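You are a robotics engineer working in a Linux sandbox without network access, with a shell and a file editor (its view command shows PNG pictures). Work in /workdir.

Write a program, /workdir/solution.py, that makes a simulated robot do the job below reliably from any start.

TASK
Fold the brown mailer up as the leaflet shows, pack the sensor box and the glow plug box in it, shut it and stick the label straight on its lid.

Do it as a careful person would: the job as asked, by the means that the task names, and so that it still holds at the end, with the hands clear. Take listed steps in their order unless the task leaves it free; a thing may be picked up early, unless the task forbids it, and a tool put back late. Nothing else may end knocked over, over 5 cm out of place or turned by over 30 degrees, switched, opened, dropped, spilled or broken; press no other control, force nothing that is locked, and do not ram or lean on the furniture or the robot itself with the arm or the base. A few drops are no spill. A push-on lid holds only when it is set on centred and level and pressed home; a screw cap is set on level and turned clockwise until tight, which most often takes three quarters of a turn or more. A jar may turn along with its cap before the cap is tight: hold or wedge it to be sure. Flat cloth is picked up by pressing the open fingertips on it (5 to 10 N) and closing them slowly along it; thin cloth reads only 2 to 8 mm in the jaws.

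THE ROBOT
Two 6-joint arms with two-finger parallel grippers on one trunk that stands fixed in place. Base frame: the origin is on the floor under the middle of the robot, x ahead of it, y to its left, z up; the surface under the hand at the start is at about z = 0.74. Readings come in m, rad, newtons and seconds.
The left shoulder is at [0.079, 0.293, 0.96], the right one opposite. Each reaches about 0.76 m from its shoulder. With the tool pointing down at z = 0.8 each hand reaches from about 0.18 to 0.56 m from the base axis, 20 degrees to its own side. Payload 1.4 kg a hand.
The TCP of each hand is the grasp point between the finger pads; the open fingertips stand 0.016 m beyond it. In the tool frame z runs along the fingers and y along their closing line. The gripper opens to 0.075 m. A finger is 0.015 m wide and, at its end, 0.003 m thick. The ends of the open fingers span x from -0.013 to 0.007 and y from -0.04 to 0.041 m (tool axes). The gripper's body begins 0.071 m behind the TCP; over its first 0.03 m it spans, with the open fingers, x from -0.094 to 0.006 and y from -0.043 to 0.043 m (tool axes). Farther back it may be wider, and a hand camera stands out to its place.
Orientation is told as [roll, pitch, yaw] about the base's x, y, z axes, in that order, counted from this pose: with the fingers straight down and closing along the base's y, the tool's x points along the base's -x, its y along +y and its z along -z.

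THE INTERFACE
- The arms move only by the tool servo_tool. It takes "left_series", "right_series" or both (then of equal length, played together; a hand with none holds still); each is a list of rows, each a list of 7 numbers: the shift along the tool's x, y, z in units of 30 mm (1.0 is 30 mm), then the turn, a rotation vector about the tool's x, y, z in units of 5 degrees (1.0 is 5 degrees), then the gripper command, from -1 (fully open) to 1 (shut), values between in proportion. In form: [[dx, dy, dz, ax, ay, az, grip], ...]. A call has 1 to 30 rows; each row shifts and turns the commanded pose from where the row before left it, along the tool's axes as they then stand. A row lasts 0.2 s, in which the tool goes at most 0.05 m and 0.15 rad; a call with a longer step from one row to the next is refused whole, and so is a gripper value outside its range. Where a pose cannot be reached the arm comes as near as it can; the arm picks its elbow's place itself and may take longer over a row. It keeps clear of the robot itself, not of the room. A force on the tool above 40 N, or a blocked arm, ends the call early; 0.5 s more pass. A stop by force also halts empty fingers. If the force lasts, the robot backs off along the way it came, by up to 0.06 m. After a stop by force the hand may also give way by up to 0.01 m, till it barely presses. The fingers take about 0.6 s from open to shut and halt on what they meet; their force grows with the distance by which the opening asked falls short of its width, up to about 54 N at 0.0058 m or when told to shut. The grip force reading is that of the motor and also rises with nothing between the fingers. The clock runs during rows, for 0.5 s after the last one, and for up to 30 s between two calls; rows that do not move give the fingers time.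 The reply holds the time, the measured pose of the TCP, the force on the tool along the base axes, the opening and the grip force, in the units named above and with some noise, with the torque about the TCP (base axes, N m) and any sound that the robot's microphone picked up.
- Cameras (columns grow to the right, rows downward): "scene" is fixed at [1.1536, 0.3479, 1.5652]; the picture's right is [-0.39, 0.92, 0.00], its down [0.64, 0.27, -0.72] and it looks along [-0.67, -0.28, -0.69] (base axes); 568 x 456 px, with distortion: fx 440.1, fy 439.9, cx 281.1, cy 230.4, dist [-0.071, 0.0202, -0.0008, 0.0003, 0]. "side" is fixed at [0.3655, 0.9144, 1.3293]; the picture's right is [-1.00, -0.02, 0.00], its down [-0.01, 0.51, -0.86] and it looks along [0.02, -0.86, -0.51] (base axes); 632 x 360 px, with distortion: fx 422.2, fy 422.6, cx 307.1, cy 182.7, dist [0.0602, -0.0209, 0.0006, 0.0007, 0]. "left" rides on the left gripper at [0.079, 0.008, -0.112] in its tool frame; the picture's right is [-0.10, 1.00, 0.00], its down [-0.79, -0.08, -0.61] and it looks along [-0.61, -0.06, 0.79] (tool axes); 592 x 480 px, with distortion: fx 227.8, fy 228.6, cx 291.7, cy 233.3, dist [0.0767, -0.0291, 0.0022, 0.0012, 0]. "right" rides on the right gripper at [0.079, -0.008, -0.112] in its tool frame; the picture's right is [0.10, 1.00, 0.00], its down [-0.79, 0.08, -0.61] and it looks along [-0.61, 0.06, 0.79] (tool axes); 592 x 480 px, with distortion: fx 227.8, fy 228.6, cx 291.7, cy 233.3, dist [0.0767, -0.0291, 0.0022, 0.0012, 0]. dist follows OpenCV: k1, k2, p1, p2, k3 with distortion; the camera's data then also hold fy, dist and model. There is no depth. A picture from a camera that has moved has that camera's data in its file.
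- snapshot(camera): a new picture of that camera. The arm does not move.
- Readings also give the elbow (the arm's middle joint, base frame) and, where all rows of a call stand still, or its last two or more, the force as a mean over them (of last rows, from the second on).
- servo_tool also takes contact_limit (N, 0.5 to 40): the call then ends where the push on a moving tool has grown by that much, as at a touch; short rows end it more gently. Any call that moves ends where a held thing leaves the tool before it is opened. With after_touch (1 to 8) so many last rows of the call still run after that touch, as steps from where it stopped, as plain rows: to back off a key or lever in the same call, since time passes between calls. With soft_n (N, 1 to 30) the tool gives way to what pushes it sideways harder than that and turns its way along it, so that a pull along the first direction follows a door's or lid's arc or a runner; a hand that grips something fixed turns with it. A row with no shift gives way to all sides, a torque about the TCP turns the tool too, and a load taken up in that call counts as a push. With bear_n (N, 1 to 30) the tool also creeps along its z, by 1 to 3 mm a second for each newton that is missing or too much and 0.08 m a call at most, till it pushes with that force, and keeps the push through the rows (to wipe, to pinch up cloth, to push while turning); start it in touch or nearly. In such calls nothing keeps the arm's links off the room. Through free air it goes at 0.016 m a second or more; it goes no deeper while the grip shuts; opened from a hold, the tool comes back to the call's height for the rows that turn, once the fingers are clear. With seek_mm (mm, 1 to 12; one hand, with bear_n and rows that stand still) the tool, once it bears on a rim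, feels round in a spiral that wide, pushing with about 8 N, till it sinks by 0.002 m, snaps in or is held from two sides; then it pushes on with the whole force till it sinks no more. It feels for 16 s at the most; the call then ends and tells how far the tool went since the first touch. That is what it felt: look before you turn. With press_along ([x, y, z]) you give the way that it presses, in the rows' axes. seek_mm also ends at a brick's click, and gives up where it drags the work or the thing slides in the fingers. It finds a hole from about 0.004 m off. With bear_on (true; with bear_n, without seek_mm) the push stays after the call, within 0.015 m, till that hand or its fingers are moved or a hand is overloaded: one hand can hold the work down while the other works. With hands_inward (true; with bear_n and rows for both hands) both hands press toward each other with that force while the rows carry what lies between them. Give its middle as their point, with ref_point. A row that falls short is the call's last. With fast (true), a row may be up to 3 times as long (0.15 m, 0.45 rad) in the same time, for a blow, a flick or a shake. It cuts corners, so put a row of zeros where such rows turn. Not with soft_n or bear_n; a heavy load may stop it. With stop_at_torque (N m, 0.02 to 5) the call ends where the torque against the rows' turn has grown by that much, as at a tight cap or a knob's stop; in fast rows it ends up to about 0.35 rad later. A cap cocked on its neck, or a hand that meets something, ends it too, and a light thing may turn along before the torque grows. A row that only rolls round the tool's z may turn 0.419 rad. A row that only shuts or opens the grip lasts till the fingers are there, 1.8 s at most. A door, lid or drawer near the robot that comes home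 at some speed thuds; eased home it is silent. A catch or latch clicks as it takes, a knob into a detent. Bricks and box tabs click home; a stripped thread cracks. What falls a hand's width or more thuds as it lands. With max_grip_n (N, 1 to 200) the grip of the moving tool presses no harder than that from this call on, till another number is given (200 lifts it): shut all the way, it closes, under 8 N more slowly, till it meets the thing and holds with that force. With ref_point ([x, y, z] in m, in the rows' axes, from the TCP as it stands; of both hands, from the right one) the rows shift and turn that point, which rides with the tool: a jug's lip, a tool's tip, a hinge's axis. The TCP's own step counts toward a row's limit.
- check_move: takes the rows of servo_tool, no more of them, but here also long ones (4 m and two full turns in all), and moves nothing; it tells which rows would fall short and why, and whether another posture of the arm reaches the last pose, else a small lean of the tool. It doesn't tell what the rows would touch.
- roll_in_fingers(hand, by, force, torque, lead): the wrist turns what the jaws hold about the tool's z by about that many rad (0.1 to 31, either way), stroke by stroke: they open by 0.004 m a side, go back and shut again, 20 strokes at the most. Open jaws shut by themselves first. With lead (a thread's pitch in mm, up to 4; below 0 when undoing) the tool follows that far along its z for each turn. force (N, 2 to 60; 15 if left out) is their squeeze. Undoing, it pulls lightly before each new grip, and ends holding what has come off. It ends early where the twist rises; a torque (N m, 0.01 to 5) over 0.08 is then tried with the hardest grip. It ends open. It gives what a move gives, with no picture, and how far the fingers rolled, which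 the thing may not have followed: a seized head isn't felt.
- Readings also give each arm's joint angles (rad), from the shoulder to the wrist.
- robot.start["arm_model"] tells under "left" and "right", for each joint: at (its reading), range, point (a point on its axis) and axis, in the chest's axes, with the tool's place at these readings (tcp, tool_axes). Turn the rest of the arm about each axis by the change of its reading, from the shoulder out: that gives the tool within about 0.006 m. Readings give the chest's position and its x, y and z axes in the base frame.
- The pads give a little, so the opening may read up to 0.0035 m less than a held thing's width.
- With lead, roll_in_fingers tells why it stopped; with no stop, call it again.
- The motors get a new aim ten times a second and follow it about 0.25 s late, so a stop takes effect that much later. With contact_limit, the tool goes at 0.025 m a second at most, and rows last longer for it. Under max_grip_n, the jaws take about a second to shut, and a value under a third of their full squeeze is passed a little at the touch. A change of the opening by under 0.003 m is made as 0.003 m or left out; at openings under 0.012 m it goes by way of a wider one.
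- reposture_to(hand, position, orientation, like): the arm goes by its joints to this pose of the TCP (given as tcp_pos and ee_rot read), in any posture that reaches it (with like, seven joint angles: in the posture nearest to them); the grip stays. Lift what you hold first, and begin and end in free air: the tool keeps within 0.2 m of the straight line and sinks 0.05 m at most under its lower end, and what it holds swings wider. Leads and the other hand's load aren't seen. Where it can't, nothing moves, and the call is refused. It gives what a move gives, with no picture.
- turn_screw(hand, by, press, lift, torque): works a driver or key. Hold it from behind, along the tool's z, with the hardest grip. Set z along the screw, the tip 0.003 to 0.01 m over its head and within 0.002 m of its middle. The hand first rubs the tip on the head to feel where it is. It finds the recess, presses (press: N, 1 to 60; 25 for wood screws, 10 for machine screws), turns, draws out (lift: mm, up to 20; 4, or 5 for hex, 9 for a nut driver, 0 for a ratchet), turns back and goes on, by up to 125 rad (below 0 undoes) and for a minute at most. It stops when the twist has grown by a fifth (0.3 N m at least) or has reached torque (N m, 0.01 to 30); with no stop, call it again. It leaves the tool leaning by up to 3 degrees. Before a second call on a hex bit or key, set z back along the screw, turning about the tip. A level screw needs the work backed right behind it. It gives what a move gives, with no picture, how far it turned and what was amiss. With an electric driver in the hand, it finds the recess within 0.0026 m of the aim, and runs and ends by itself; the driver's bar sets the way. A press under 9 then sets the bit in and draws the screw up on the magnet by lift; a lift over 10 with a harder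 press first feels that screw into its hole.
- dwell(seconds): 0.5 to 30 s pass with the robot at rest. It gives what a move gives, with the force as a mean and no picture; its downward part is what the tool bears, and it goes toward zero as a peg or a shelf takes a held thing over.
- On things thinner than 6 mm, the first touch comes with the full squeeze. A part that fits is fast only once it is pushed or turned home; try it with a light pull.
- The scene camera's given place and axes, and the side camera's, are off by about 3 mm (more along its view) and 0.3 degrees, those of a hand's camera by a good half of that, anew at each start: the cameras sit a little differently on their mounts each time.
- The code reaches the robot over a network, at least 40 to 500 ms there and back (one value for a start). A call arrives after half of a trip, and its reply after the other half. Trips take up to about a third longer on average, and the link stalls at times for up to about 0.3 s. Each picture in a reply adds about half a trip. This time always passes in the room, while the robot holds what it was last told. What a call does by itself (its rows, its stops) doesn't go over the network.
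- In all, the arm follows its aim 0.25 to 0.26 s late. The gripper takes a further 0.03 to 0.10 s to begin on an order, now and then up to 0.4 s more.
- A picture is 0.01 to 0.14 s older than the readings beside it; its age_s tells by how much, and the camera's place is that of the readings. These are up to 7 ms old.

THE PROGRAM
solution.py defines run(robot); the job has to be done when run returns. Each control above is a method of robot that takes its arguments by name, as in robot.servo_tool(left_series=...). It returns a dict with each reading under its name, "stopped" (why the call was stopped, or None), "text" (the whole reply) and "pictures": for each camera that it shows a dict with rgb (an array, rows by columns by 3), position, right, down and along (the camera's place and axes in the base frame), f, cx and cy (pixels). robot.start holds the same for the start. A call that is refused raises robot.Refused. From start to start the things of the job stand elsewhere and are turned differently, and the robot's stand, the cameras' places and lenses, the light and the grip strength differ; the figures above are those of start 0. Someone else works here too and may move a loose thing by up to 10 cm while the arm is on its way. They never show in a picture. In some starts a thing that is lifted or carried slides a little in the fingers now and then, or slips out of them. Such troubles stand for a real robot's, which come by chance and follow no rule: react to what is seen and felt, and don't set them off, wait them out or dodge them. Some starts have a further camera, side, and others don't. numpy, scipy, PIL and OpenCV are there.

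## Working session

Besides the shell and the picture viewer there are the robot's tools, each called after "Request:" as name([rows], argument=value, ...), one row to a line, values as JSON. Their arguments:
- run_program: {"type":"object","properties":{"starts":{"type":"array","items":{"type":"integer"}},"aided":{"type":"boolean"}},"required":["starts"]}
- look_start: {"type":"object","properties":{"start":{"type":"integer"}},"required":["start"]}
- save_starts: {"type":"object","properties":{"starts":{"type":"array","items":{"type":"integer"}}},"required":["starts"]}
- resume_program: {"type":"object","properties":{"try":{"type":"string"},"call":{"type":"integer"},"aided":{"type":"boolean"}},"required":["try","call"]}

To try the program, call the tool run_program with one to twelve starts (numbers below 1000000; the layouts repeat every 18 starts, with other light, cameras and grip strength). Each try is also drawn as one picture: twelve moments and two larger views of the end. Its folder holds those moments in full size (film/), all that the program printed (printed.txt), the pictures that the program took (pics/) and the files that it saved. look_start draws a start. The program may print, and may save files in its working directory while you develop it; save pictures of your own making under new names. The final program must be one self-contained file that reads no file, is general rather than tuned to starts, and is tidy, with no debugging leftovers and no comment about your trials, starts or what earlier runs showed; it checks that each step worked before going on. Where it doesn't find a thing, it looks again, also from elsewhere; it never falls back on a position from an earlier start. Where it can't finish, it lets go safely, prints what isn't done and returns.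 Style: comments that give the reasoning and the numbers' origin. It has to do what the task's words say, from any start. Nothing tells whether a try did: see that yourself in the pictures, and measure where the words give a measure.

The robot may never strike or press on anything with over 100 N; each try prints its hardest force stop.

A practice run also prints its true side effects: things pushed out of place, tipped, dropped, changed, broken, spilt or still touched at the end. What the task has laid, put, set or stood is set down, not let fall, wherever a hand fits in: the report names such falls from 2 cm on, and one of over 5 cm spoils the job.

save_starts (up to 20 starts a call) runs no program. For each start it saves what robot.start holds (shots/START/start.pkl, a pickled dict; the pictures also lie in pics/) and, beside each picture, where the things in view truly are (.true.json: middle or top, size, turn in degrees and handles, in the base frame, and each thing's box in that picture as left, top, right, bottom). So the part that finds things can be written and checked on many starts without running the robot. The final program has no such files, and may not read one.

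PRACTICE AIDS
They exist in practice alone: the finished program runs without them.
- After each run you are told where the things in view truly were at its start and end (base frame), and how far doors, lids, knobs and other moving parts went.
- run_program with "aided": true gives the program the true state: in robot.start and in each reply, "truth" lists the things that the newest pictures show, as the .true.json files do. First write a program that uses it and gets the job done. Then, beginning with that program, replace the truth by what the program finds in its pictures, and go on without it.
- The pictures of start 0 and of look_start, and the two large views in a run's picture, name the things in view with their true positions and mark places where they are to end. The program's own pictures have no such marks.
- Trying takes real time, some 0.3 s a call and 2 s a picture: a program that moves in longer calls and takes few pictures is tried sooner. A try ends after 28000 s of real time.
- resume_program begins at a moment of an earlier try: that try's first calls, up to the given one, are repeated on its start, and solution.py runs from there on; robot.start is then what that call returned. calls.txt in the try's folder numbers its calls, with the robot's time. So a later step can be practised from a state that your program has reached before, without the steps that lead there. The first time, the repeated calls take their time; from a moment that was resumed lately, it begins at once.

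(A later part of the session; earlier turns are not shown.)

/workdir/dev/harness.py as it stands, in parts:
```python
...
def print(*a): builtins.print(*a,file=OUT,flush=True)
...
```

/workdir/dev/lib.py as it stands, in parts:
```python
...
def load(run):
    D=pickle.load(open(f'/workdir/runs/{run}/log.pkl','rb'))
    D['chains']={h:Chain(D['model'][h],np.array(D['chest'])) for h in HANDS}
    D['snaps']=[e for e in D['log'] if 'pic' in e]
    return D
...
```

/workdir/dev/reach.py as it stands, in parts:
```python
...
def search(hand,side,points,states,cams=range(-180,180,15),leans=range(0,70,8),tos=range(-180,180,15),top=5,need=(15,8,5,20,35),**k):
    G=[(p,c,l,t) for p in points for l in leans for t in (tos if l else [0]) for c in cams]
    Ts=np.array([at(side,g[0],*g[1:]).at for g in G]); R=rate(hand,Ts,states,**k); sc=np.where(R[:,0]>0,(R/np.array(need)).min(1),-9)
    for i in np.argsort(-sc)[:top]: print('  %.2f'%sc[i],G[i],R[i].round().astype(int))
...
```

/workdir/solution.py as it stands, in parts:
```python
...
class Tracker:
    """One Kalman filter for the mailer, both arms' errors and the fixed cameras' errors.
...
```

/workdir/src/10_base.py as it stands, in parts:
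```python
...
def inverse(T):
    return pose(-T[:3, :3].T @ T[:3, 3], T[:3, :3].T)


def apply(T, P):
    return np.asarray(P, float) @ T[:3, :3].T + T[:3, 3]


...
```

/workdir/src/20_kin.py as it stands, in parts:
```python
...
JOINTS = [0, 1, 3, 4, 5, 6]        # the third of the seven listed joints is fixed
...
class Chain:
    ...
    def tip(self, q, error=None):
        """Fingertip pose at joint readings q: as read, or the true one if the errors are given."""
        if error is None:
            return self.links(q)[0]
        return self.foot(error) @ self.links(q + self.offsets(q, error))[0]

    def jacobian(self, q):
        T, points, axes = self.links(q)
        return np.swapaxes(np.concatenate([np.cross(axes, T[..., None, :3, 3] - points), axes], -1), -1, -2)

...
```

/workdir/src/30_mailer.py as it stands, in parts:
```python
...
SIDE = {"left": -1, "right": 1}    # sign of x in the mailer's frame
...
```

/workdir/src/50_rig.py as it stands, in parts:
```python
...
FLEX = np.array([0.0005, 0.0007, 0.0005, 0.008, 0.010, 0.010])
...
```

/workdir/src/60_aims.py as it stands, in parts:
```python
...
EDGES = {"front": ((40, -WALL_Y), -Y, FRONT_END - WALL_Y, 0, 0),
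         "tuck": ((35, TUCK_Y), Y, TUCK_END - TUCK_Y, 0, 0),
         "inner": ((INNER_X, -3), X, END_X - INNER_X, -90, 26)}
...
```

Request:
run_program(starts=[0,7,13], aided=true)

```text
start 0: the program ran to its end; ended at 801 s after 573 calls; force stops 0; side effects: po mailer front is still touched; picture: runs/051_start0/film.png
truly, at the start (base frame, m): brown mailer middle [0.543, -0.049, 0.741], turned 40.0 degrees; sensor box middle [0.585, 0.277, 0.75], turned 66.0 degrees; brown mailer inside top [0.541, -0.046, 0.743], turned 40.0 degrees; glow plug box middle [0.366, 0.363, 0.749], turned -57.0 degrees; label middle [0.501, -0.43, 0.815], turned -101.0 degrees; brown mailer left inner wall middle [0.39, -0.177, 0.741], turned to 0.0 degrees (shut 90.0, open 0.0); brown mailer tuck flap middle [0.38, 0.147, 0.741], turned to -0.0 degrees (shut 90.0, open 0.0); brown mailer left wall top middle [0.417, -0.154, 0.741], turned to 0.0 degrees (shut 90.0, open 0.0); brown mailer left outer wall middle [0.446, -0.13, 0.741], turned to -0.0 degrees (shut 90.0, open 0.0); brown mailer lid middle [0.432, 0.084, 0.741], turned to -0.0 degrees (shut 90.0, open 0.0); brown mailer left front ear middle [0.511, -0.188, 0.741], turned to -0.0 degrees (shut 90.0, open 0.0); brown mailer left back ear middle [0.401, -0.056, 0.741], turned to 0.0 degrees (shut 90.0, open 0.0); brown mailer right lid wing middle [0.515, 0.152, 0.741], turned to 0.0 degrees (shut 90.0, open 0.0); brown mailer left lid wing middle [0.35, 0.016, 0.741], turned to 0.0 degrees (shut 90.0, open 0.0); brown mailer back wall middle [0.487, 0.018, 0.741], turned to -0.0 degrees (shut 90.0, open 0.0); brown mailer front wall middle [0.599, -0.116, 0.741], turned to 0.0 degrees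 (shut 90.0, open 0.0)
truly, at the end (base frame, m): brown mailer middle [0.507, -0.008, 0.742], turned -73.0 degrees; sensor box middle [0.395, 0.526, 0.75], turned 90.0 degrees; brown mailer inside top [0.511, -0.007, 0.743], turned -73.0 degrees; glow plug box middle [0.322, 0.51, 0.749], turned 91.0 degrees; label middle [0.501, -0.43, 0.815], turned -101.0 degrees; brown mailer front wall middle [0.455, -0.025, 0.775], turned to 88.3 degrees (shut 90.0, open 0.0); brown mailer right front ear middle [0.484, -0.134, 0.773], turned to -11.9 degrees (shut 90.0, open 0.0); brown mailer left front ear middle [0.448, 0.073, 0.774], turned to 76.8 degrees (shut 90.0, open 0.0); brown mailer left inner wall middle [0.462, 0.136, 0.793], turned to 68.2 degrees (shut 90.0, open 0.0); brown mailer left back ear middle [0.519, 0.092, 0.779], turned to 85.1 degrees (shut 90.0, open 0.0); brown mailer left outer wall middle [0.469, 0.112, 0.75], turned to 14.2 degrees (shut 90.0, open 0.0); brown mailer right outer wall middle [0.545, -0.13, 0.742], turned to 0.4 degrees (shut 90.0, open 0.0); brown mailer left wall top middle [0.459, 0.145, 0.76], turned to 29.1 degrees (shut 90.0, open 0.0); brown mailer back wall middle [0.568, 0.011, 0.774], turned to 72.6 degrees (shut 90.0, open 0.0); brown mailer left lid wing middle [0.562, 0.121, 0.855], turned to 0.1 degrees (shut 90.0, open 0.0); brown mailer right wall top middle [0.556, -0.165, 0.742], turned to 0.5 degrees (shut 90.0, open 0.0)
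truly, parts that move: brown mailer left inner wall turns from 90 (shut) to 0 (open) degrees: 0 at the start, 0 to 123.6 on the way, 68.2 at the end; brown mailer tuck flap turns from 90 (shut) to 0 (open) degrees: -0 at the start, -0 to 44.9 on the way, 18.8 at the end; brown mailer left wall top turns from 90 (shut) to 0 (open) degrees: 0 at the start, 0 to 58 on the way, 29.1 at the end; brown mailer left outer wall turns from 90 (shut) to 0 (open) degrees: -0 at the start, -0.1 to 90.6 on the way, 14.2 at the end; brown mailer lid turns from 90 (shut) to 0 (open) degrees: -0 at the start, -13.2 to 32.4 on the way, -1.3 at the end; brown mailer left front ear turns from 90 (shut) to 0 (open) degrees: -0 at the start, -26 to 145 on the way, 76.8 at the end; brown mailer left back ear turns from 90 (shut) to 0 (open) degrees: 0 at the start, -19.2 to 143 on the way, 85.1 at the end; brown mailer right lid wing turns from 90 (shut) to 0 (open) degrees: 0 at the start, -4.9 to 0.1 on the way, -1.2 at the end
Traceback (most recent call last):
  File "solution.py", line 1943, in run
    try: experiment(g)
         ~~~~~~~~~~^^^
  File "solution.py", line 2003, in experiment
    g.work(stages)
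    ~~~~~~^^^^^^^^
  File "solution.py", line 1858, in work
    raise Failed(f"{step.what} did not succeed")
<run_path>.Failed: rolling the left wall did not succeed

start 7: the program ran to its end; ended at 381 s after 296 calls; force stops 1, the hardest at 40 N; side effects: none; picture: runs/051_start7/film.png
truly, at the start (base frame, m): brown mailer middle [0.376, 0.196, 0.741], turned -132.0 degrees; sensor box middle [0.447, 0.45, 0.75], turned -117.0 degrees; brown mailer inside top [0.379, 0.193, 0.743], turned -132.0 degrees; glow plug box middle [0.27, 0.425, 0.749], turned -67.0 degrees; label middle [0.455, -0.189, 0.815], turned -115.0 degrees; brown mailer right inner wall middle [0.243, 0.046, 0.741], turned to 0.0 degrees (shut 90.0, open 0.0); brown mailer right wall top middle [0.267, 0.073, 0.741], turned to 0.0 degrees (shut 90.0, open 0.0); brown mailer right outer wall middle [0.292, 0.101, 0.741], turned to -0.0 degrees (shut 90.0, open 0.0); brown mailer right back ear middle [0.365, 0.053, 0.741], turned to 0.0 degrees (shut 90.0, open 0.0); brown mailer left front ear middle [0.388, 0.338, 0.741], turned to -0.0 degrees (shut 90.0, open 0.0); brown mailer front wall middle [0.311, 0.254, 0.741], turned to 0.0 degrees (shut 90.0, open 0.0); brown mailer right front ear middle [0.236, 0.168, 0.741], turned to -0.0 degrees (shut 90.0, open 0.0); brown mailer right lid wing middle [0.434, 0.0, 0.741], turned to 0.0 degrees (shut 90.0, open 0.0); brown mailer left outer wall middle [0.461, 0.29, 0.741], turned to -0.0 degrees (shut 90.0, open 0.0); brown mailer back wall middle [0.442, 0.137, 0.741], turned to -0.0 degrees (shut 90.0, open 0.0); brown mailer left wall top middle [0.485, 0.318, 0.741], turned to 0.0 degrees (shut 90.0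, open 0.0)
truly, at the end (base frame, m): brown mailer middle [0.381, 0.046, 0.741], turned -27.0 degrees; sensor box middle [0.396, 0.494, 0.75], turned -90.0 degrees; brown mailer inside top [0.383, 0.049, 0.743], turned -27.0 degrees; glow plug box middle [0.321, 0.51, 0.749], turned -90.0 degrees; label middle [0.455, -0.189, 0.815], turned -115.0 degrees; brown mailer front wall middle [0.342, -0.03, 0.752], turned to 17.6 degrees (shut 90.0, open 0.0); brown mailer back wall middle [0.408, 0.099, 0.775], turned to 79.5 degrees (shut 90.0, open 0.0); brown mailer right outer wall middle [0.494, -0.013, 0.742], turned to 0.0 degrees (shut 90.0, open 0.0); brown mailer right front ear middle [0.443, -0.082, 0.751], turned to -1.5 degrees (shut 90.0, open 0.0); brown mailer right back ear middle [0.511, 0.05, 0.772], turned to -8.9 degrees (shut 90.0, open 0.0); brown mailer lid middle [0.416, 0.113, 0.859], turned to 0.4 degrees (shut 90.0, open 0.0); brown mailer right lid wing middle [0.511, 0.064, 0.859], turned to -1.2 degrees (shut 90.0, open 0.0); brown mailer right wall top middle [0.526, -0.029, 0.742], turned to 0.3 degrees (shut 90.0, open 0.0); brown mailer right inner wall middle [0.559, -0.046, 0.742], turned to -0.0 degrees (shut 90.0, open 0.0); brown mailer left front ear middle [0.241, 0.023, 0.752], turned to 0.8 degrees (shut 90.0, open 0.0); brown mailer tuck flap middle [0.417, 0.117, 0.94], turned to 19.4 degrees (shut 90.0, open 0.0)
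truly, parts that move: brown mailer right inner wall turns from 90 (shut) to 0 (open) degrees: 0 at the start, 0 to 0 on the way, -0 at the end; brown mailer right wall top turns from 90 (shut) to 0 (open) degrees: 0 at the start, 0 to 0.3 on the way, 0.3 at the end; brown mailer right outer wall turns from 90 (shut) to 0 (open) degrees: -0 at the start, -0 to 0.2 on the way, 0 at the end; brown mailer right back ear turns from 90 (shut) to 0 (open) degrees: 0 at the start, -11.4 to 0.1 on the way, -8.9 at the end; brown mailer left front ear turns from 90 (shut) to 0 (open) degrees: -0 at the start, -0 to 0.8 on the way, 0.8 at the end; brown mailer front wall turns from 90 (shut) to 0 (open) degrees: 0 at the start, 0 to 19.4 on the way, 17.6 at the end; brown mailer right front ear turns from 90 (shut) to 0 (open) degrees: -0 at the start, -1.5 to -0 on the way, -1.5 at the end; brown mailer right lid wing turns from 90 (shut) to 0 (open) degrees: 0 at the start, -5.8 to 0.1 on the way, -1.2 at the end
Traceback (most recent call last):
  File "solution.py", line 1376, in <genexpr>
    if not any(shift(change * share) for share in (1, 0.5, 0.25)):
               ~~~~~^^^^^^^^^^^^^^^^
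  File "solution.py", line 1416, in drag
    self.go(hand, Aim(inverse(frames[0]) @ shifted(path[0], 0.04 * Z), 0))
    ~~~~~~~^^^^^^^^^^^^^^^^^^^^^^^^^^^^^^^^^^^^^^^^^^^^^^^^^^^^^^^^^^^^^^^
  File "solution.py", line 1220, in go
    raise Moved("the mailer keeps moving")
<run_path>.Moved: the mailer keeps moving

During handling of the above exception, another exception occurred:

Traceback (most recent call last):
  File "solution.py", line 1943, in run
    try: experiment(g)
         ~~~~~~~~~~^^^
  File "solution.py", line 2003, in experiment
    g.work(stages)
    ~~~~~~^^^^^^^^
  File "solution.py", line 1862, in work
    except (Failed, self.robot.Refused) as trouble:
TypeError: catching classes that do not inherit from BaseException is not allowed

start 13: the program ran to its end; ended at 749 s after 589 calls; force stops 1, the hardest at 40 N; side effects: po mailer front is still touched; picture: runs/051_start13/film.png
truly, at the start (base frame, m): brown mailer middle [0.412, -0.023, 0.741], turned -115.0 degrees; sensor box middle [0.599, 0.341, 0.75], turned 41.0 degrees; brown mailer inside top [0.415, -0.025, 0.743], turned -115.0 degrees; glow plug box middle [0.389, 0.29, 0.749], turned -3.0 degrees; label middle [0.505, -0.372, 0.815], turned -68.0 degrees; brown mailer right front ear middle [0.285, -0.089, 0.741], turned to -0.0 degrees (shut 90.0, open 0.0); brown mailer right outer wall middle [0.357, -0.138, 0.741], turned to -0.0 degrees (shut 90.0, open 0.0); brown mailer right wall top middle [0.341, -0.171, 0.741], turned to 0.0 degrees (shut 90.0, open 0.0); brown mailer right inner wall middle [0.326, -0.204, 0.741], turned to 0.0 degrees (shut 90.0, open 0.0); brown mailer front wall middle [0.333, 0.014, 0.741], turned to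 0.0 degrees (shut 90.0, open 0.0); brown mailer right back ear middle [0.441, -0.163, 0.741], turned to 0.0 degrees (shut 90.0, open 0.0); brown mailer back wall middle [0.491, -0.061, 0.741], turned to -0.0 degrees (shut 90.0, open 0.0); brown mailer right lid wing middle [0.522, -0.194, 0.741], turned to 0.0 degrees (shut 90.0, open 0.0); brown mailer left front ear middle [0.383, 0.116, 0.741], turned to -0.0 degrees (shut 90.0, open 0.0); brown mailer left outer wall middle [0.466, 0.091, 0.741], turned to -0.0 degrees (shut 90.0, open 0.0); brown mailer lid middle [0.568, -0.098, 0.741], turned to -0.0 degrees (shut 90.0, open 0.0)
truly, at the end (base frame, m): brown mailer middle [0.491, 0.036, 0.742], turned -71.0 degrees; sensor box middle [0.392, 0.494, 0.75], turned 60.0 degrees; brown mailer inside top [0.495, 0.037, 0.743], turned -71.0 degrees; glow plug box middle [0.316, 0.512, 0.749], turned 90.0 degrees; label middle [0.505, -0.372, 0.815], turned -68.0 degrees; brown mailer front wall middle [0.439, 0.018, 0.775], turned to 88.4 degrees (shut 90.0, open 0.0); brown mailer right front ear middle [0.47, -0.091, 0.773], turned to -12.3 degrees (shut 90.0, open 0.0); brown mailer left front ear middle [0.432, 0.113, 0.774], turned to 86.2 degrees (shut 90.0, open 0.0); brown mailer left inner wall middle [0.443, 0.177, 0.789], turned to 77.2 degrees (shut 90.0, open 0.0); brown mailer left back ear middle [0.493, 0.134, 0.776], turned to 85.1 degrees (shut 90.0, open 0.0); brown mailer right outer wall middle [0.531, -0.085, 0.742], turned to 0.5 degrees (shut 90.0, open 0.0); brown mailer left outer wall middle [0.45, 0.155, 0.748], turned to 11.8 degrees (shut 90.0, open 0.0); brown mailer left lid wing middle [0.521, 0.159, 0.86], turned to 0.1 degrees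 (shut 90.0, open 0.0); brown mailer left wall top middle [0.439, 0.189, 0.758], turned to 27.8 degrees (shut 90.0, open 0.0); brown mailer back wall middle [0.545, 0.054, 0.775], turned to 84.3 degrees (shut 90.0, open 0.0); brown mailer right back ear middle [0.585, -0.052, 0.773], turned to -8.7 degrees (shut 90.0, open 0.0)
truly, parts that move: brown mailer right front ear turns from 90 (shut) to 0 (open) degrees: -0 at the start, -26.8 to -0 on the way, -12.3 at the end; brown mailer right outer wall turns from 90 (shut) to 0 (open) degrees: -0 at the start, -0.1 to 1.1 on the way, 0.5 at the end; brown mailer right wall top turns from 90 (shut) to 0 (open) degrees: 0 at the start, -0.2 to 1.4 on the way, 0.6 at the end; brown mailer right inner wall turns from 90 (shut) to 0 (open) degrees: 0 at the start, 0 to 41.9 on the way, 16.3 at the end; brown mailer front wall turns from 90 (shut) to 0 (open) degrees: 0 at the start, 0 to 146.1 on the way, 88.4 at the end; brown mailer right back ear turns from 90 (shut) to 0 (open) degrees: 0 at the start, -20.5 to 0.1 on the way, -8.7 at the end; brown mailer back wall turns from 90 (shut) to 0 (open) degrees: -0 at the start, -0 to 143.8 on the way, 84.3 at the end; brown mailer right lid wing turns from 90 (shut) to 0 (open) degrees: 0 at the start, -7.6 to 0.1 on the way, -1.3 at the end
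Traceback (most recent call last):
  File "solution.py", line 1943, in run
    try: experiment(g)
         ~~~~~~~~~~^^^
  File "solution.py", line 2003, in experiment
    g.work(stages)
    ~~~~~~^^^^^^^^
  File "solution.py", line 1858, in work
    raise Failed(f"{step.what} did not succeed")
<run_path>.Failed: rolling the left wall did not succeed
```

```bash
cd /workdir; ls -l --time-style=full-iso runs/051*/log.pkl | cut -c24-; cat runs/051_start0/full.txt | cut -c1-190 | head -75
```

```text
t 55954916 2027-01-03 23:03:53.216286234 +0000 runs/051_start0/log.pkl
t 65429242 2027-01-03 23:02:16.612282703 +0000 runs/051_start13/log.pkl
t 50404396 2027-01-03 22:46:38.664248421 +0000 runs/051_start7/log.pkl
[28 t=50] cal [72.  94.9 73.3 79.2 65.5 51.7 81.  95.4 73.4 71.9 85.9 80. ] (541,-49,40)  true (543,-49,40) 
[32 t=50] look 0.96  
  == moving the glow plug box out of the way
[43 t=66] taken -1 0  w29.2/0.0
[56 t=79] look 0.99  
  == moving the sensor box out of the way
[67 t=96] taken -1 30  w41.2/0.0
[80 t=106] look 0.98  
  == lifting the front flap's edge
  to [437.5  60. ] -20 room 1.30
[92 t=128] look 0.85 (465,36,-9)  
  to [437.5  60. ] -20 room 1.30
[106 t=150] look 0.82 (446,56,-19)  
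[116 t=172] stroked  w67.2/0.0 | front=44
[122 t=176] look 0.76 front=18 
  == lifting the tuck flap's edge
[131 t=196] stroked  w62.4/0.0 | (445,56,-20) tuck=45
[137 t=200] look 0.85 (445,57,-19) tuck=19 
  == raising the back wall
[187 t=286] peak  l off[-2.6 2.1 7.7] F[3.4 -5. -8. ] w0.0/0.0 | (444,55,-19) back=143 lid=-13 LBE=-19 RW=-5
[193 t=292] look 0.74 (430,35,-20) back=80 lid=-1 LBE=-8 RBE=-8 
  == raising the front wall
[223 t=361] peak  r off[-0.2 2.3 10. ] F[-0.  7.9 -6.1] w0.0/0.0 | front=146 LFE=-26 RFE=-26 RW=-1
[229 t=366] look 0.79 front=87 LFE=-12 RFE=-12 
  == lifting the right inner flap's edge
  to [500.   0.] -70 room 1.30
[250 t=392] look 0.90 (499,-3,-70)  
[260 t=418] stroked  w29.6/65.6 | (499,-5,-70) RI=44
[266 t=422] look 0.87 RI=18 
  == lifting the left inner flap's edge
[276 t=440] stroked  w65.2/75.2 | (498,-2,-70) LT=1 LI=43
[282 t=443] look 0.82 LT=1 LI=18 
  == folding the left front ear
[312 t=482] ear  l off[1.3 0.3 0.7] F[-1.1 -1.6 0.1] w0.0/2.4 | (497,-2,-71) front=90 LFE=145
[318 t=493] look 0.73 LFE=86 
  == folding the left back ear
[339 t=518] ear  l off[2.1 -0.  1.7] F[-0.8 -0.7 0.8] w0.0/2.4 | back=75 LFE=99 LBE=143
[345 t=529] look 0.72 LFE=86 LBE=85 
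  == rolling the left wall
[357 t=545] righted  l off[0.8 1.1 6.6] F[1.3 2.2 -4.3] w2.0/2.4 | front=91 back=93 lid=-6 LBE=90 TILT 2 z 0.743
[387 t=582] rolled  l off[3.6 -1.3 0.2] F[-0.3 -0.2 -2.7] w30.4/2.4 | front=90 back=83 lid=-2 LFE=89 LBE=89 LO=89 LT=50 LI=106
[389 t=585] pinched 15.7  w9.6/2.4
   [390] !! stopped in row 3 (left hand): the held thing left the tool; the commanded pose is now the measured one
[395 t=591] test 0.8  w17.2/2.4 | (497,-2,-70) LO=90 LT=49 LI=121
[401 t=594] look 0.66 LFE=87 LBE=85 LO=64 LT=32 LI=74 
  == rolling the left wall
[414 t=609] righted  l off[22.8 15. 29.6] F[0.2 2. -4.6] w0.0/2.4 | (497,-2,-71) front=89 back=88 LBE=127 LO=70 LT=37 LI=79
[445 t=646] rolled  l off[13.2 17.2 36.3] F[ 4.7  4.3 -14.7] w30.8/2.4 | (503,-4,-73) back=84 LFE=98 LBE=92 LO=91 LT=32 LI=72
   [447] !! stopped in row 2 (left hand): the held thing left the tool; the commanded pose is now the measured one
[448 t=652] pinched 4.8  w9.6/2.4
[453 t=658] test 2.2  w17.2/2.4 | front=88 LFE=90 LBE=90 LT=36 LI=82
[459 t=661] look 0.69 (502,-3,-72) back=83 LFE=86 LBE=85 LO=57 LT=32 LI=74 
  == rolling the left wall
[473 t=681] righted  l off[0.4 2.9 0.7] F[0.2 -0.4 -1.3] w0.0/2.4 | (502,-3,-71) front=92 back=84 LBE=73 LO=21 LT=34 LI=86 RO=1 TILT 4 z 0.745
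[503 t=721] rolled  l off[19. 19.3 37.8] F[ 2.3  2.1 -15.7] w30.0/2.4 | (504,-4,-72) front=88 LFE=95 LBE=127 LO=60 LT=40 LI=78
[505 t=724] pinched 0.4  w10.4/2.4
[510 t=729] test 0.8  w17.2/2.4 | back=85 LFE=86 LBE=132 LO=63 LT=38 LI=80
[516 t=731] look 0.67 back=82 LBE=85 LO=39 LT=31 LI=71 
  == rolling the left wall
   [527] !! stopped in row 2 (left hand): the held thing left the tool; the commanded pose is now the measured one
[530 t=749] righted  w0.0/2.4 | back=75 LFE=86 LBE=94 LO=15
[560 t=788] rolled  l off[23.1 -2.6 -22.7] F[ 6.9  3.8 -13.9] w30.4/2.4 | (507,-8,-73) back=73 LFE=100 LBE=89 LO=18 LT=46 LI=117
[562 t=791] pinched 0.1  w8.8/2.4
[567 t=796] test 0.0  w16.8/2.4 | LFE=77 LBE=85 LO=14 LT=29 LI=68
[573 t=799] look 0.65  
Traceback (most recent call last):
  File "solution.py", line 1943, in run
    try: experiment(g)
         ~~~~~~~~~~^^^
  File "solution.py", line 2003, in experiment
    g.work(stages)
    ~~~~~~^^^^^^^^
  File "solution.py", line 1858, in work
    raise Failed(f"{step.what} did not succeed")
<run_path>.Failed: rolling the left wall did not succeed
```

```bash
cd /workdir && grep -v "look 0\.[0-9]* *$" runs/051_start13/full.txt | cut -c1-170 | sed 's/; the commanded pose.*//' | sed -n '4,52p'; echo; grep -v "look 0\.[0-9]* *$" runs/051_start7/full.txt | cut -c1-170 | sed 's/; the commanded pose.*//' | head -40
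```

```text
  == moving the sensor box out of the way
[65 t=85] taken -1 30  w41.2/0.0
  == lifting the front flap's edge
  to [387.5   0. ] -30 room 1.30
[92 t=117] look 0.72 (406,-19,-82)  
  to [387.5   0. ] -30 room 1.30
[106 t=137] look 0.71 (430,-3,-56)  
  to [387.5   0. ] -30 room 1.30
[117 t=154] look 0.77 (400,8,-33)  
[127 t=172] stroked  w60.1/0.0 | 
  == lifting the front flap's edge
[140 t=186] stroked  w62.9/0.0 | front=41
[146 t=189] look 0.70 front=16 
  == lifting the tuck flap's edge
[154 t=206] stroked  w62.9/0.0 | (401,10,-33) tuck=46
[160 t=210] look 0.75 tuck=19 
  == raising the back wall
[209 t=287] peak  l off[-2.2 1.3 10.3] F[2.8 -4. -8.7] w0.0/0.0 | (401,8,-32) back=144 lid=-16 LBE=-20 RBE=-20 RW=-8
[215 t=292] look 0.59 back=84 lid=-3 tuck=20 LBE=-9 
  == raising the front wall
[244 t=356] peak  r off[1.5 6.6 12.5] F[-0.8 4.7 -8. ] w0.0/0.0 | front=146 LFE=-27 RFE=-27 RBE=-9 RW=-1
[250 t=362] look 0.75 front=87 LFE=-12 RFE=-12 
  == lifting the right inner flap's edge
[260 t=386] stroked  w0.0/65.1 | (399,8,-32) RT=1 RI=42
[266 t=390] look 0.77 (397,10,-32) back=84 RI=16 
  == lifting the left inner flap's edge
  to [487.5  40. ] -70 room 1.30
[287 t=416] look 0.79 (486,36,-70) back=81 
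[296 t=439] stroked  w60.1/75.0 | LI=43
[302 t=443] look 0.76 LI=18 
  == folding the left front ear
[326 t=472] ear  l off[0.8 0.5 0.7] F[0.2 -0.8 -0.1] w0.0/2.5 | front=90 LFE=145 RT=1
[332 t=483] look 0.66 LFE=86 
  == folding the left back ear
[352 t=503] ear  l off[1.2 1. 1.6] F[-0.2 0.1 0.9] w0.0/2.5 | back=76 LFE=98 LBE=144
[358 t=514] look 0.70 LFE=86 LBE=85 
  == rolling the left wall
[372 t=530] righted  l off[1. 1.2 3.7] F[-0.2 1.5 -2. ] w1.9/2.5 | (485,34,-71) front=91 back=93 lid=-5 LBE=91 TILT 1 z 0.742
[403 t=565] rolled  l off[3.2 -2.  0.1] F[-0.8 0.1 -1.4] w30.4/2.5 | front=90 back=83 lid=-4 LFE=90 LBE=89 LO=90 LT=29 LI=126
   [404] !! stopped in row 1 (left hand): the held thing left the tool
   [406] !! stopped in row 2 (left hand): the held thing left the tool
[407 t=572] pinched 49.5  w8.1/2.5
[410 t=574] test 0.4  w17.4/2.5 | (486,35,-70) front=89 LT=46 LI=123
[416 t=576] look 0.65 LFE=86 LBE=85 LO=59 LT=29 LI=76 
  == rolling the left wall
   [425] !! stopped in row 1 (left hand): the force on the tool passed its limit at 40 N (the readings are from after the stop)
   [429] !! stopped in row 2 (left hand): the held thing left the tool
[432 t=593] righted  w0.0/2.5 | (489,39,-71) back=78 LFE=84 LBE=97 LO=12 LT=28 LI=72 RO=1
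[463 t=628] rolled  l off[0.2 0.2 1.1] F[-0.7 0.1 -0.3] w30.4/2.5 | (490,37,-71) LFE=86 LBE=85 LO=8 LT=41 LI=120

[27 t=42] cal [85.5 93.3 74.8 73.4 79.7 72.  79.  97.5 85.8 85.3 74.1 75. ] (377,195,-131)  true (376,196,-132) 
  == moving the glow plug box out of the way
[42 t=56] taken 1 0  w29.2/0.0
  == moving the sensor box out of the way
[64 t=74] taken 1 0  w41.4/0.0
  == lifting the front flap's edge
  to [387.5 100. ] -30 room 1.30
   [80] !!  right hand out of reach, approached as far as the arm can: row 24 (row 24: the arm would meet the other arm; short by 0.006 m and 0.0 rad)
[88 t=104] look 0.90 (390,169,-99)  
  to [387.5 100. ] -30 room 1.30
[100 t=125] look 0.82 (393,153,-79)  
  to [387.5 100. ] -30 room 1.30
   [106] !! stopped in row 7 (left hand): the force on the tool passed its limit at 40 N (the readings are from after the stop)
[111 t=139] look 0.87 (393,149,-75)  
  to [387.5 100. ] -30 room 1.30
[124 t=154] look 0.88 (403,129,-63)  
  to [387.5 100. ] -30 room 1.30
[135 t=170] look 0.85 (396,112,-39)  
[145 t=188] stroked  w62.8/0.0 | 
  == lifting the front flap's edge
[160 t=207] stroked  w60.9/0.0 | front=3
  == lifting the front flap's edge
[175 t=222] stroked  w61.1/0.0 | 
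  == lifting the front flap's edge
[190 t=236] stroked  w61.7/0.0 | (397,114,-39) front=6
  == lifting the front flap's edge
   [204] !! stopped in row 14 (left hand): the held thing left the tool
[205 t=252] stroked  w62.2/0.0 | front=19
[211 t=255] look 0.71 (398,116,-40)  
  == lifting the tuck flap's edge
[221 t=274] stroked  w65.3/0.0 | tuck=47
[227 t=278] look 0.78 (397,114,-40) tuck=20 
  == raising the back wall
  to [387.5  60. ] -30 room 0.93
[238 t=290] look 0.74 (390,76,-31)  
[287 t=362] peak  l off[-0.4 2.5 6.8] F[3.3 -5.1 -8. ] w0.0/0.0 | back=145 lid=-16 LBE=-25 RW=-6
[293 t=367] look 0.04 (360,36,-30) back=85 lid=-1 LFE=1 LBE=-11 LO=1 RFE=-1 RBE=-11 TILT 8 z 0.776 
  == raising the front wall
  to [362.5 120. ] -25 room 1.30
Traceback (most recent call last):
```

```bash
cd /workdir && for r in 038 039 040 041 042 043; do echo "-- $r"; grep -E "click|pinch|slid|ridge|rolled|test|free|held thing" runs/${r}_start1/printed.txt | sed 's/; the commanded pose.*//' | cut -c1-150 | tail -12; done
```

```text
-- 038
[323 t=440] free  r off[6. -7. -9.2] F[ 0.  0. -12.] w35 | RO=90 RT=70 RI=103
-- 039
   [325] !! stopped in row 2 (right hand): the held thing left the tool
[336 t=453] free  | RO=90
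-- 040
    g.go(h,ridge.moved(0.03*Z)); trim=g.arrive(h,ridge.moved(0.008*Z))*[1,1,0]
    raise Blocked(f"the {hand} hand finds no free way")
<run_path>.Blocked: the right hand finds no free way
-- 041
   [347] !!  heard: click, click
[348 t=470] ridge  r off[-2.1 0.2 1.7] F[ 0.  0. -20.] w37 | RT=80 RI=99
[350 t=472] free  | back=88 RT=84 RI=96
-- 042
[432 t=569] rolled  l off[1.3 -1.7 -0.9] F[-0.9 -1.  0.4] w30 r off[0.1 -3. -4.1] F[ 0.  0. -25.] w9 | LFE=89 LBE=89 LO=89 LT=82 LI=80
== ckpt rolled2 call 432 t=569
[439 t=575] pinched  l off[-0.2 -0.1 -2. ] F[-1.4 -0.9 2.8] w9 r off[-0. -3. -4.1] F[ 0.  0. -25.] w9 | LO=90 LT=69 LI=111
[441 t=577] slid  l off[-1.5 -7.5 4.9] F[ 0.  0. -18.] w9 r off[-0.1 -2.6 -4.4] F[ 0.  0. -25.] w9 | 
-- 043
[435 t=571] pinched 46.4  w16.9/8.6 | (464,1,-77) front=88 back=88 lid=-14 tuck=20 LFE=90 LBE=90 LO=90 LT=79 LI=89 RFE=90 RBE=90 RW=-1 RO=90 RT=84 RI=
[437 t=573] test 3.5  w17.7/8.6
   [439] !! stopped in row 2 (left hand): the held thing left the tool
[441 t=578] pinched 6.0  w9.4/8.6 | (465,1,-76) LT=76 LI=104
   [442] !!  heard: click, click
[443 t=579] slid  l off[0.6 -0.8 -1.8] F[ 0.  0. -11.8] w9.6/8.6 | LT=81 LI=100
[446 t=582] test 0.1  w17.4/8.6
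[449 t=584] free  w32.2/8.6 | (465,1,-77) front=89 LO=90 LT=80
[454 t=591] ridge  l off[-1.1 -1.1 0.3] F[ 0.  0. -22.] w35.1/8.6 | LT=81 LI=98
[466 t=609] ridge  r off[0.3 -5.5 0.6] F[ 0.  0. -22.] w35.4/36.4 | back=89 lid=-15 RT=82
```

```bash
cd /workdir && cat dev/show.py dev/gaze.py dev/rel.py; python3 dev/gaze.py 051_start7 4 300 238 296 "brown mailer" 0.2 scene side | tail -3
```

```text
import sys; sys.path.insert(0,'/workdir/dev')
from lib import *
# show.py run cols size [first last] [cams]   -> crops about the mailer for fixed cameras
D=load(sys.argv[1]); cols=int(sys.argv[2]); size=int(sys.argv[3]); lo=int(sys.argv[4]) if len(sys.argv)>4 else 0; hi=int(sys.argv[5]) if len(sys.argv)>5 else 1e9
cams=sys.argv[6].split(',') if len(sys.argv)>6 else None; span=float(sys.argv[7]) if len(sys.argv)>7 else 0.2
ims=[]
for e in D['snaps']:
    if not lo<=e['n']<=hi or (cams and cams!=['all'] and e['kw']['camera'] not in cams): continue
    v,tr=getview(D,e); im=v.rgb[:,:,::-1]
    if v.camera not in HANDS:
        c=np.r_[tr.x[:2],0.79]; uv=v.project(c); r=span*v.focal[0]/np.linalg.norm(c-v.eye); s=size/(2*r)
        im=cv2.warpAffine(im,np.array([[s,0,size/2-s*uv[0]],[0,s,size*0.4-s*uv[1]]]),(size,int(size*0.8)),flags=cv2.INTER_CUBIC)
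    else: im=cv2.resize(im[::-1,::-1],(size,int(size*0.8)),interpolation=cv2.INTER_AREA)
    im=im.copy(); cv2.putText(im,f"{e['n']} {v.camera} {e['tag']}",(3,14),0,0.5,(0,0,255),2); ims.append(im)
print(len(ims)); grid(ims,cols)
import sys; sys.path.insert(0,'/workdir/dev')
from lib import *
# gaze.py run cols size first last thing halfspan(m) [cams]: upright crops about a thing
D=load(sys.argv[1]); ims=[]; T={}; W=int(sys.argv[3])
for e in D['snaps']:
    for t in e['truth'] or []: T[t['name']]=t
    if not int(sys.argv[4])<=e['n']<=int(sys.argv[5]) or len(sys.argv)>8 and e['kw']['camera'] not in sys.argv[8]: continue
    v,tr=getview(D,e); c=np.array(T[sys.argv[6]]['centre']) if sys.argv[6]!='m' else np.r_[tr.x[:2],0.81]; f=unit(c-v.eye); r=unit(np.cross(f,Z)); d=np.cross(f,r)
    g=np.stack(np.meshgrid(np.linspace(-1,1,W),np.linspace(-.75,.75,W*3//4)),-1)*float(sys.argv[7])/np.linalg.norm(c-v.eye)
    uv=v.project(v.eye+f+g[...,:1]*r+g[...,1:]*d).astype('f4'); im=cv2.remap(v.rgb[:,:,::-1].copy(),uv[...,0],uv[...,1],cv2.INTER_CUBIC)
    cv2.putText(im,f"{e['n']} {v.camera} {e['tag']}",(3,14),0,0.5,(0,0,255),2); ims.append(im)
grid(ims,int(sys.argv[2]))
import sys; sys.path.insert(0,'/workdir/dev')
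from lib import *
# rel.py run hand panel first last : both fingertips in a panel's true frame
TRUE={n:'brown mailer '+{'front':'front wall','back':'back wall','tuck':'tuck flap'}.get(n,n).replace('outer','outer wall').replace('inner','inner wall').replace('top','wall top').replace('wing','lid wing') for n in CREASES}
D=load(sys.argv[1]); h=sys.argv[2]; T={}
for e in D['snaps']:
    for t in e['truth'] or []: T[t['name']]=t
    if not int(sys.argv[4])<=e['n']<=int(sys.argv[5]): continue
    m=T['brown mailer']; x=np.r_[m['centre'][:2],rad(m['yaw']),[rad(T.get(TRUE[n],{}).get('now',0)) for n in CREASES]]
    tr=Tracker(D['chains']); tr.x=e['x']; H=D['chains'][h].tip(e['q'][h],tr[h]); P=panel_poses(x)
    tips=apply(H,np.array([[0,1,0],[0,-1,0]])*e['w'][h]/2)
    print(e['n'],e['tag'],*[(apply(inverse(P[n]),tips)*1000).round().astype(int).tolist() for n in sys.argv[3].split(',')],[round(deg(x[3+CREASES.index(n)])) for n in ('back','lid','tuck')])
```

View /workdir/tmp/a.png

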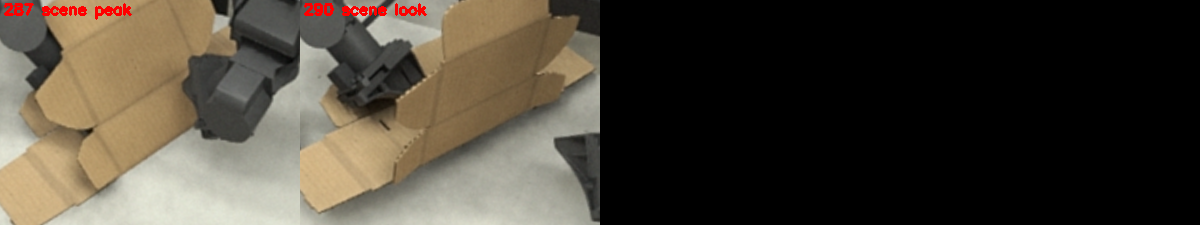

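```bash
cd /workdir && python3 dev/show.py 051_start7 3 400 291 296 all | tail -3; python3 - <<'E'
import sys; sys.path.insert(0,'/workdir/dev')
from lib import *
for run,ns in (('051_start7',list(range(239,250))+[270,285,288,289]),('051_start0',list(range(139,146))+[170,185,189]),('051_start13',list(range(162,168))+[190,207,211])):
  D=load(run)
  for e in D['log']:
    if e['n'] in ns and 'right_joint angles' in e['r']:
        tr=Tracker(D['chains']); tr.x=e['x']; q=np.array(e['r']['right_joint angles'])[JOINTS]; ch=D['chains']['right']; T=ch.tip(q-ch.jacobian(q).T@e['push']['right']*FLEX,tr['right'])
        print(run[9:],e['n'],(apply(inverse(tr.frame),T[:3,3])*1000).round(1),e['r']['right_contact_force'],e['push']['right'][2].round(),e['r']['right_gripper_width'])
E
```

```text
4
7 239 [ -0.7 -34.2  61.7] [3.8, 1.3, -1.7] 0.0 0.0
7 241 [  0.5 -37.8   7.6] [-2.3, -2.1, 2.8] 0.0 0.0
7 242 [  0.3 -32.   11.2] [1.2, -0.3, -0.2] -1.0 0.0
7 243 [  0.1 -30.    3.5] [-0.5, -0.1, 22.4] -25.0 0.0
7 244 [  0.1 -29.9   3.6] [0.1, -1.4, 23.5] -25.0 0.0
7 246 [  0.1 -29.7   3.5] [1.2, 1.2, 21.9] -25.0 0.0
7 247 [  0.1 -29.7   3.5] [-0.5, 1.1, 22.7] -25.0 0.0
7 248 [  0.1 -29.7   3.5] [-0.6, -1.1, 22.3] -25.0 0.0
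7 249 [  0.1 -29.7   3.5] [-0.7, 0.6, 22.9] -25.0 0.0
7 270 [ -0.2 -30.2   3.8] [-0.3, -1.0, 22.8] -25.0 0.0
7 285 [ -0.2 -30.2   3.8] [0.8, -0.7, 21.4] -25.0 0.0
7 288 [ -0.4 -30.4   3.7] [0.4, 0.0, 23.0] -25.0 0.0
7 289 [ -2.5 -75.8  37.6] [0.9, 1.8, -2.7] 0.0 0.0
0 140 [  1.2 -34.2   9.1] [-2.4, -0.6, 0.9] 0.0 0.0
0 141 [  0.8 -32.1   9.5] [0.2, -1.2, 1.0] -0.0 0.0
0 142 [  0.3 -31.3  10.7] [1.3, 0.2, 0.0] 0.0 0.0
0 143 [ -2.1 -31.7   5.3] [-1.1, 2.1, 22.2] -25.0 0.0
0 144 [ -2.  -32.2   5.1] [1.1, 2.0, 22.5] -25.0 0.0
0 170 [ -2.4 -32.1   5.6] [1.3, 0.7, 21.9] -25.0 0.0
0 185 [ -1.8 -32.8   4.6] [1.9, 1.0, 21.7] -25.0 0.0
0 189 [ -1.6 -74.6  40.8] [3.1, 0.2, -1.2] 0.0 0.0
13 163 [ -1.4 -33.6   8.4] [-2.5, -0.4, 2.5] 0.0 0.0
13 164 [  0.3 -30.7  10.7] [-1.2, -1.2, 0.7] 1.0 0.0
13 165 [  0.7 -27.3   4.7] [1.8, 3.2, 21.8] -25.0 0.0
13 166 [  0.7 -27.3   4.7] [1.9, 3.1, 20.0] -25.0 0.0
13 190 [  0.2 -29.1   3.7] [0.5, 0.9, 21.8] -25.0 0.0
13 207 [  0.2 -29.    3.8] [1.7, 1.8, 22.5] -25.0 0.0
13 211 [ -1.  -71.4  41.7] [1.3, 1.2, -1.8] 0.0 0.0
```

View /workdir/tmp/a.png

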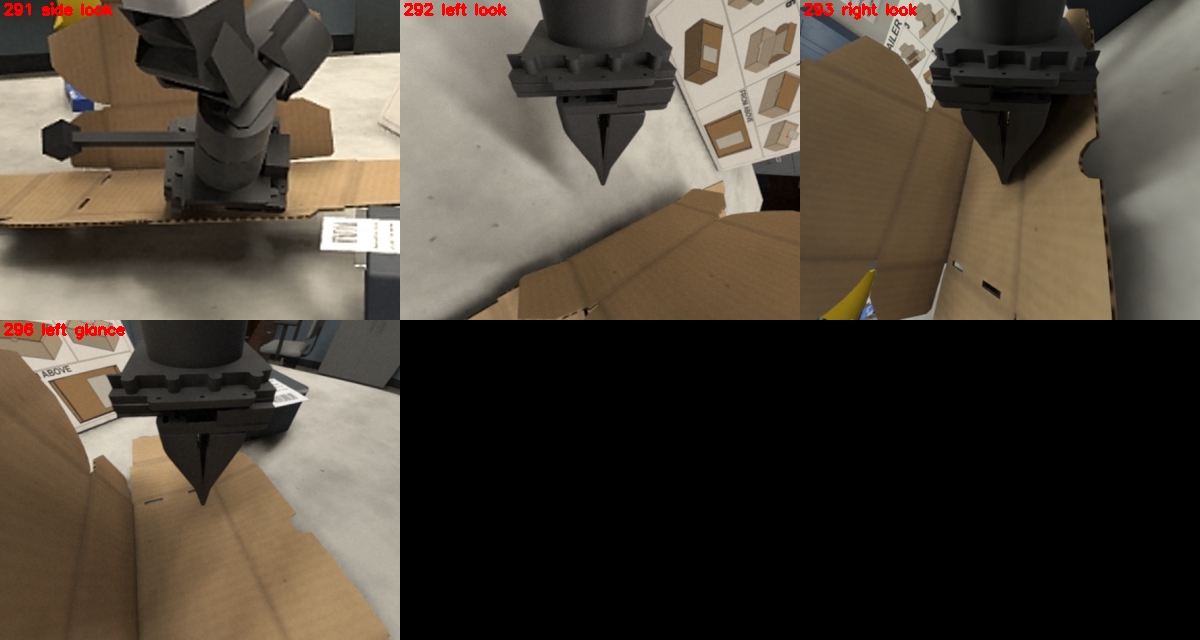

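```bash
cd /workdir && cat > dev/strokes.py <<'E'
import sys,re; sys.path.insert(0,'/workdir/dev')
from lib import *
np.set_printoptions(precision=1)
for run in sys.argv[1:]:
    D=load(run); L={e['n']:e for e in D['log']}; flap=None
    for line in open(f'/workdir/runs/{run}/full.txt'):
        m=re.search(r'lifting the (.*) flap',line)
        if m: flap=m[1]
        m=re.match(r'\[(\d+) .*stroked.*\| (.*)',line)
        if not m: continue
        n=int(m[1]); h='right' if 'right' in flap else 'left'; crease,out,length,_,_=EDGES[flap.split()[-1]]; f=np.array([SIDE[h],1,1]); t=f'{run[9:]:3}{flap:12}'
        k=max(i for i in range(n-6,n) if L[i]['kw'].get('max_grip_n',200)<100)
        for i in (k-2,k-1,k,n-1):
            e=L[i]; tr=Tracker(D['chains']); tr.x=e['x']; q=np.array(e['r'][h+'_joint angles'])[JOINTS]; ch=D['chains'][h]; T=inverse(tr.frame)@ch.tip(q-ch.jacobian(q).T@e['push'][h]*FLEX,tr[h]); w=e['r'][h+'_gripper_width']
            P=apply(T,np.array([[0,1,0],[0,-1,0]])*w/2)*1000*f-np.r_[crease,0]; P=P[np.argsort(P@out)]
            t+=' | %5.1f,%4.1f %5.1f,%4.1f'%(P[0]@out,P[0,2],P[1]@out-length,P[1,2])+(' f%2.0f'%e['r'][h+'_finger_force'] if i>=k else '')
        print(t,m[2].split()[-1:] )
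E
python3 dev/strokes.py 051_start0 051_start7 051_start13
```

```text
0  front        |  -5.8, 8.5   3.1, 5.8 |  -4.2, 4.0   4.3, 1.3 |  -1.9, 4.0   1.4, 1.4 f18 |  -1.3, 3.7 -15.9,46.6 f 8 ['front=44']
0  tuck         |  -9.9, 9.3   4.1, 6.6 |  -9.3, 2.5   4.6,-0.4 |  -7.4, 2.5   0.9,-0.4 f 9 |  -5.7, 2.7 -18.0,42.0 f 8 ['tuck=45']
0  right inner  |  -7.1,13.2   3.7,10.3 |  -7.1, 3.7   3.6, 1.1 |  -5.0, 3.7   1.0, 1.1 f 8 |  -4.7, 4.6 -18.5,46.4 f11 ['RI=44']
0  left inner   |  -5.4,10.9   5.3, 8.1 |  -5.2, 4.1   5.2, 1.5 |  -1.1, 2.9   2.0, 0.4 f10 |  -2.9, 7.0 -17.7,49.3 f 7 ['LI=43']
7  front        |  -5.7, 7.6   3.0, 5.2 |  -3.9, 3.8   4.8, 1.4 |  -0.7, 4.4   2.0, 2.1 f 7 |   0.1, 5.0 -18.1,45.4 f 0 []
7  front        |  -5.5, 9.7   3.2, 6.8 |  -4.1, 3.8   4.5, 1.2 |  -1.7, 3.8   3.3, 1.3 f 9 |  -2.6, 5.2 -21.7,43.8 f 0 ['front=3']
7  front        |  -5.8, 9.2   2.8, 6.8 |  -4.5, 3.5   4.2, 0.9 |  -3.4, 3.7   1.3, 1.2 f 8 |  -2.6, 5.2 -21.6,44.0 f 0 []
7  front        |  -5.9, 8.5   2.7, 6.0 |  -3.8, 3.4   4.9, 0.9 |  -2.0, 3.3   2.7, 0.9 f 6 |  -0.4, 4.8 -19.2,44.2 f 0 ['front=6']
7  front        |  -5.1, 9.1   3.0, 6.7 |  -3.1, 3.1   5.0, 0.6 |   0.1, 3.4   1.6, 1.0 f 4 |  12.7,16.7  -8.7,59.7 f 0 ['front=19']
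7  tuck         | -10.8, 9.7   3.3, 6.8 | -10.5, 2.2   3.5,-0.6 |  -9.2, 2.3   0.9,-0.6 f 6 | -11.2, 2.5 -20.8,43.1 f 7 ['tuck=47']
13 front        |  -4.3, 9.6   4.3, 6.9 |  -3.5, 5.5   4.8, 2.8 |  -1.7, 5.9   2.1, 3.2 f 9 |  -1.1, 7.5 -21.2,45.8 f 0 []
13 front        |  -4.8,10.1   3.9, 7.5 |  -4.6, 5.3   4.0, 2.4 |  -1.1, 5.7   1.0, 2.8 f 7 |   1.3, 7.1 -16.7,47.4 f11 ['front=41']
13 tuck         |  -8.3, 9.7   5.6, 7.2 |  -9.5, 4.4   4.3, 1.5 |  -6.9, 4.9   2.3, 1.9 f 8 |  -4.4, 6.7 -16.6,46.7 f 6 ['tuck=46']
13 right inner  |  -8.8,11.8   1.7, 8.8 |  -8.8, 3.8   1.7, 1.2 |  -7.9, 3.7   0.9, 1.2 f 7 |  -8.6, 4.5 -22.1,45.1 f12 ['RI=42']
13 left inner   |  -5.4,12.0   4.5, 9.9 |  -6.6, 6.6   3.3, 3.9 |  -5.2, 6.5   1.1, 3.8 f 7 |  -0.8, 9.5 -19.8,48.9 f19 ['LI=43']
```

```bash
cd /workdir && for r in 035 036 037 038 039; do echo "-- $r"; grep -E "roll|pinch|w " runs/${r}_start1/printed.txt | sed -E 's/; the commanded pose.*//;s/\([0-9,-]*\)//;s/(lid|tuck|LFE|LBE|LW|RW|LI)=-?[0-9]* ?//g' | cut -c1-130 | tail -13; done; python3 dev/gaze.py 051_start0 4 300 387 401 "brown mailer left outer wall" 0.1; cp tmp/a.png tmp/b.png; python3 dev/gaze.py 051_start13 4 300 403 411 "brown mailer left outer wall" 0.1; python3 -c "
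import cv2,numpy as np; cv2.imwrite('tmp/a.png',np.vstack([cv2.imread('tmp/b.png'),cv2.imread('tmp/a.png')]))"
```

```text
-- 035
[296 t=425] roll  r off[-1.7 0.1 1.7] F[0.9 -0.4 -0.9] w51 | back=82 RFE=89 RBE=89 RO=87 RT=68 RI=51
[299 t=427] roll  r off[-1.3 1.8 0.8] F[1. -0.2 -1.4] w40 | RO=89 RT=85 RI=56
[302 t=428] roll  r off[-1.8 1.9 2.8] F[1.1 -0.4 -1.4] w23 | RT=86 RI=78
[305 t=430] roll  r off[-2.7 3.1 8.1] F[1.1 -0.4 -2.1] w17 | RFE=91 RBE=90 RO=90 RT=78 RI=90
   [306] !! stopped in row 1 (right hand): the held thing left the tool
[309 t=433] pinch  | front=86 RFE=90 RBE=90 RT=70 RI=108
[312 t=434] pinch  | RI=111
[315 t=435] pinch  | 
== ckpt pinch call 315 t=435
-- 036
[292 t=422] roll  r off[-0.9 -3.1 -1.1] F[1.1 -1.6 -1.1] w51 | back=83 RFE=89 RBE=89 RO=87 RT=73 RI=53
[295 t=423] roll  r off[-0.1 -3.5 -2.1] F[1.3 -1.2 -1.1] w41 | RO=88 RT=86 RI=60
[298 t=424] roll  r off[-3.1 -2.9 0.9] F[1.4 -0.8 -0.9] w28 | RI=74
[300 t=427] w 19.2 12.4
[302 t=427] pinch  | RFE=90 RBE=90 RO=90 RT=78 RI=90
[303 t=428] w 19.0 11.6
[305 t=428] pinch  | 
[306 t=429] w 19.0 11.6
[308 t=429] pinch  | 
[309 t=430] w 8.6 41.1
[311 t=430] pinch  | RT=69 RI=111
== ckpt pinch call 311 t=430
-- 037
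[312 t=431] 20N w 8.6 40.8
[314 t=432] 10N w 8.6 41.3
[316 t=433] down8 w 8.6 40.3
[318 t=434] down14 w 8.6 40.3
[320 t=435] 5N w 8.6 40.8
-- 038
[312 t=432] open w 19.8 0.0
[315 t=434] 8.5 w 8.8 24.5
[317 t=436] down6 w 8.8 24.2
[319 t=437] down12 w 8.8 24.4
-- 039
[314 t=434] 0.0125 w 13.3 1.3
[316 t=436] down w 10.9 2.8
[321 t=440] 0.0112 w 11.7 3.4
[323 t=441] down w 11.4 2.5
   [325] !! stopped in row 2 (right hand): the held thing left the tool
[329 t=446] 0.01 w 9.1 7.4
[331 t=448] down w 9.4 2.4
```

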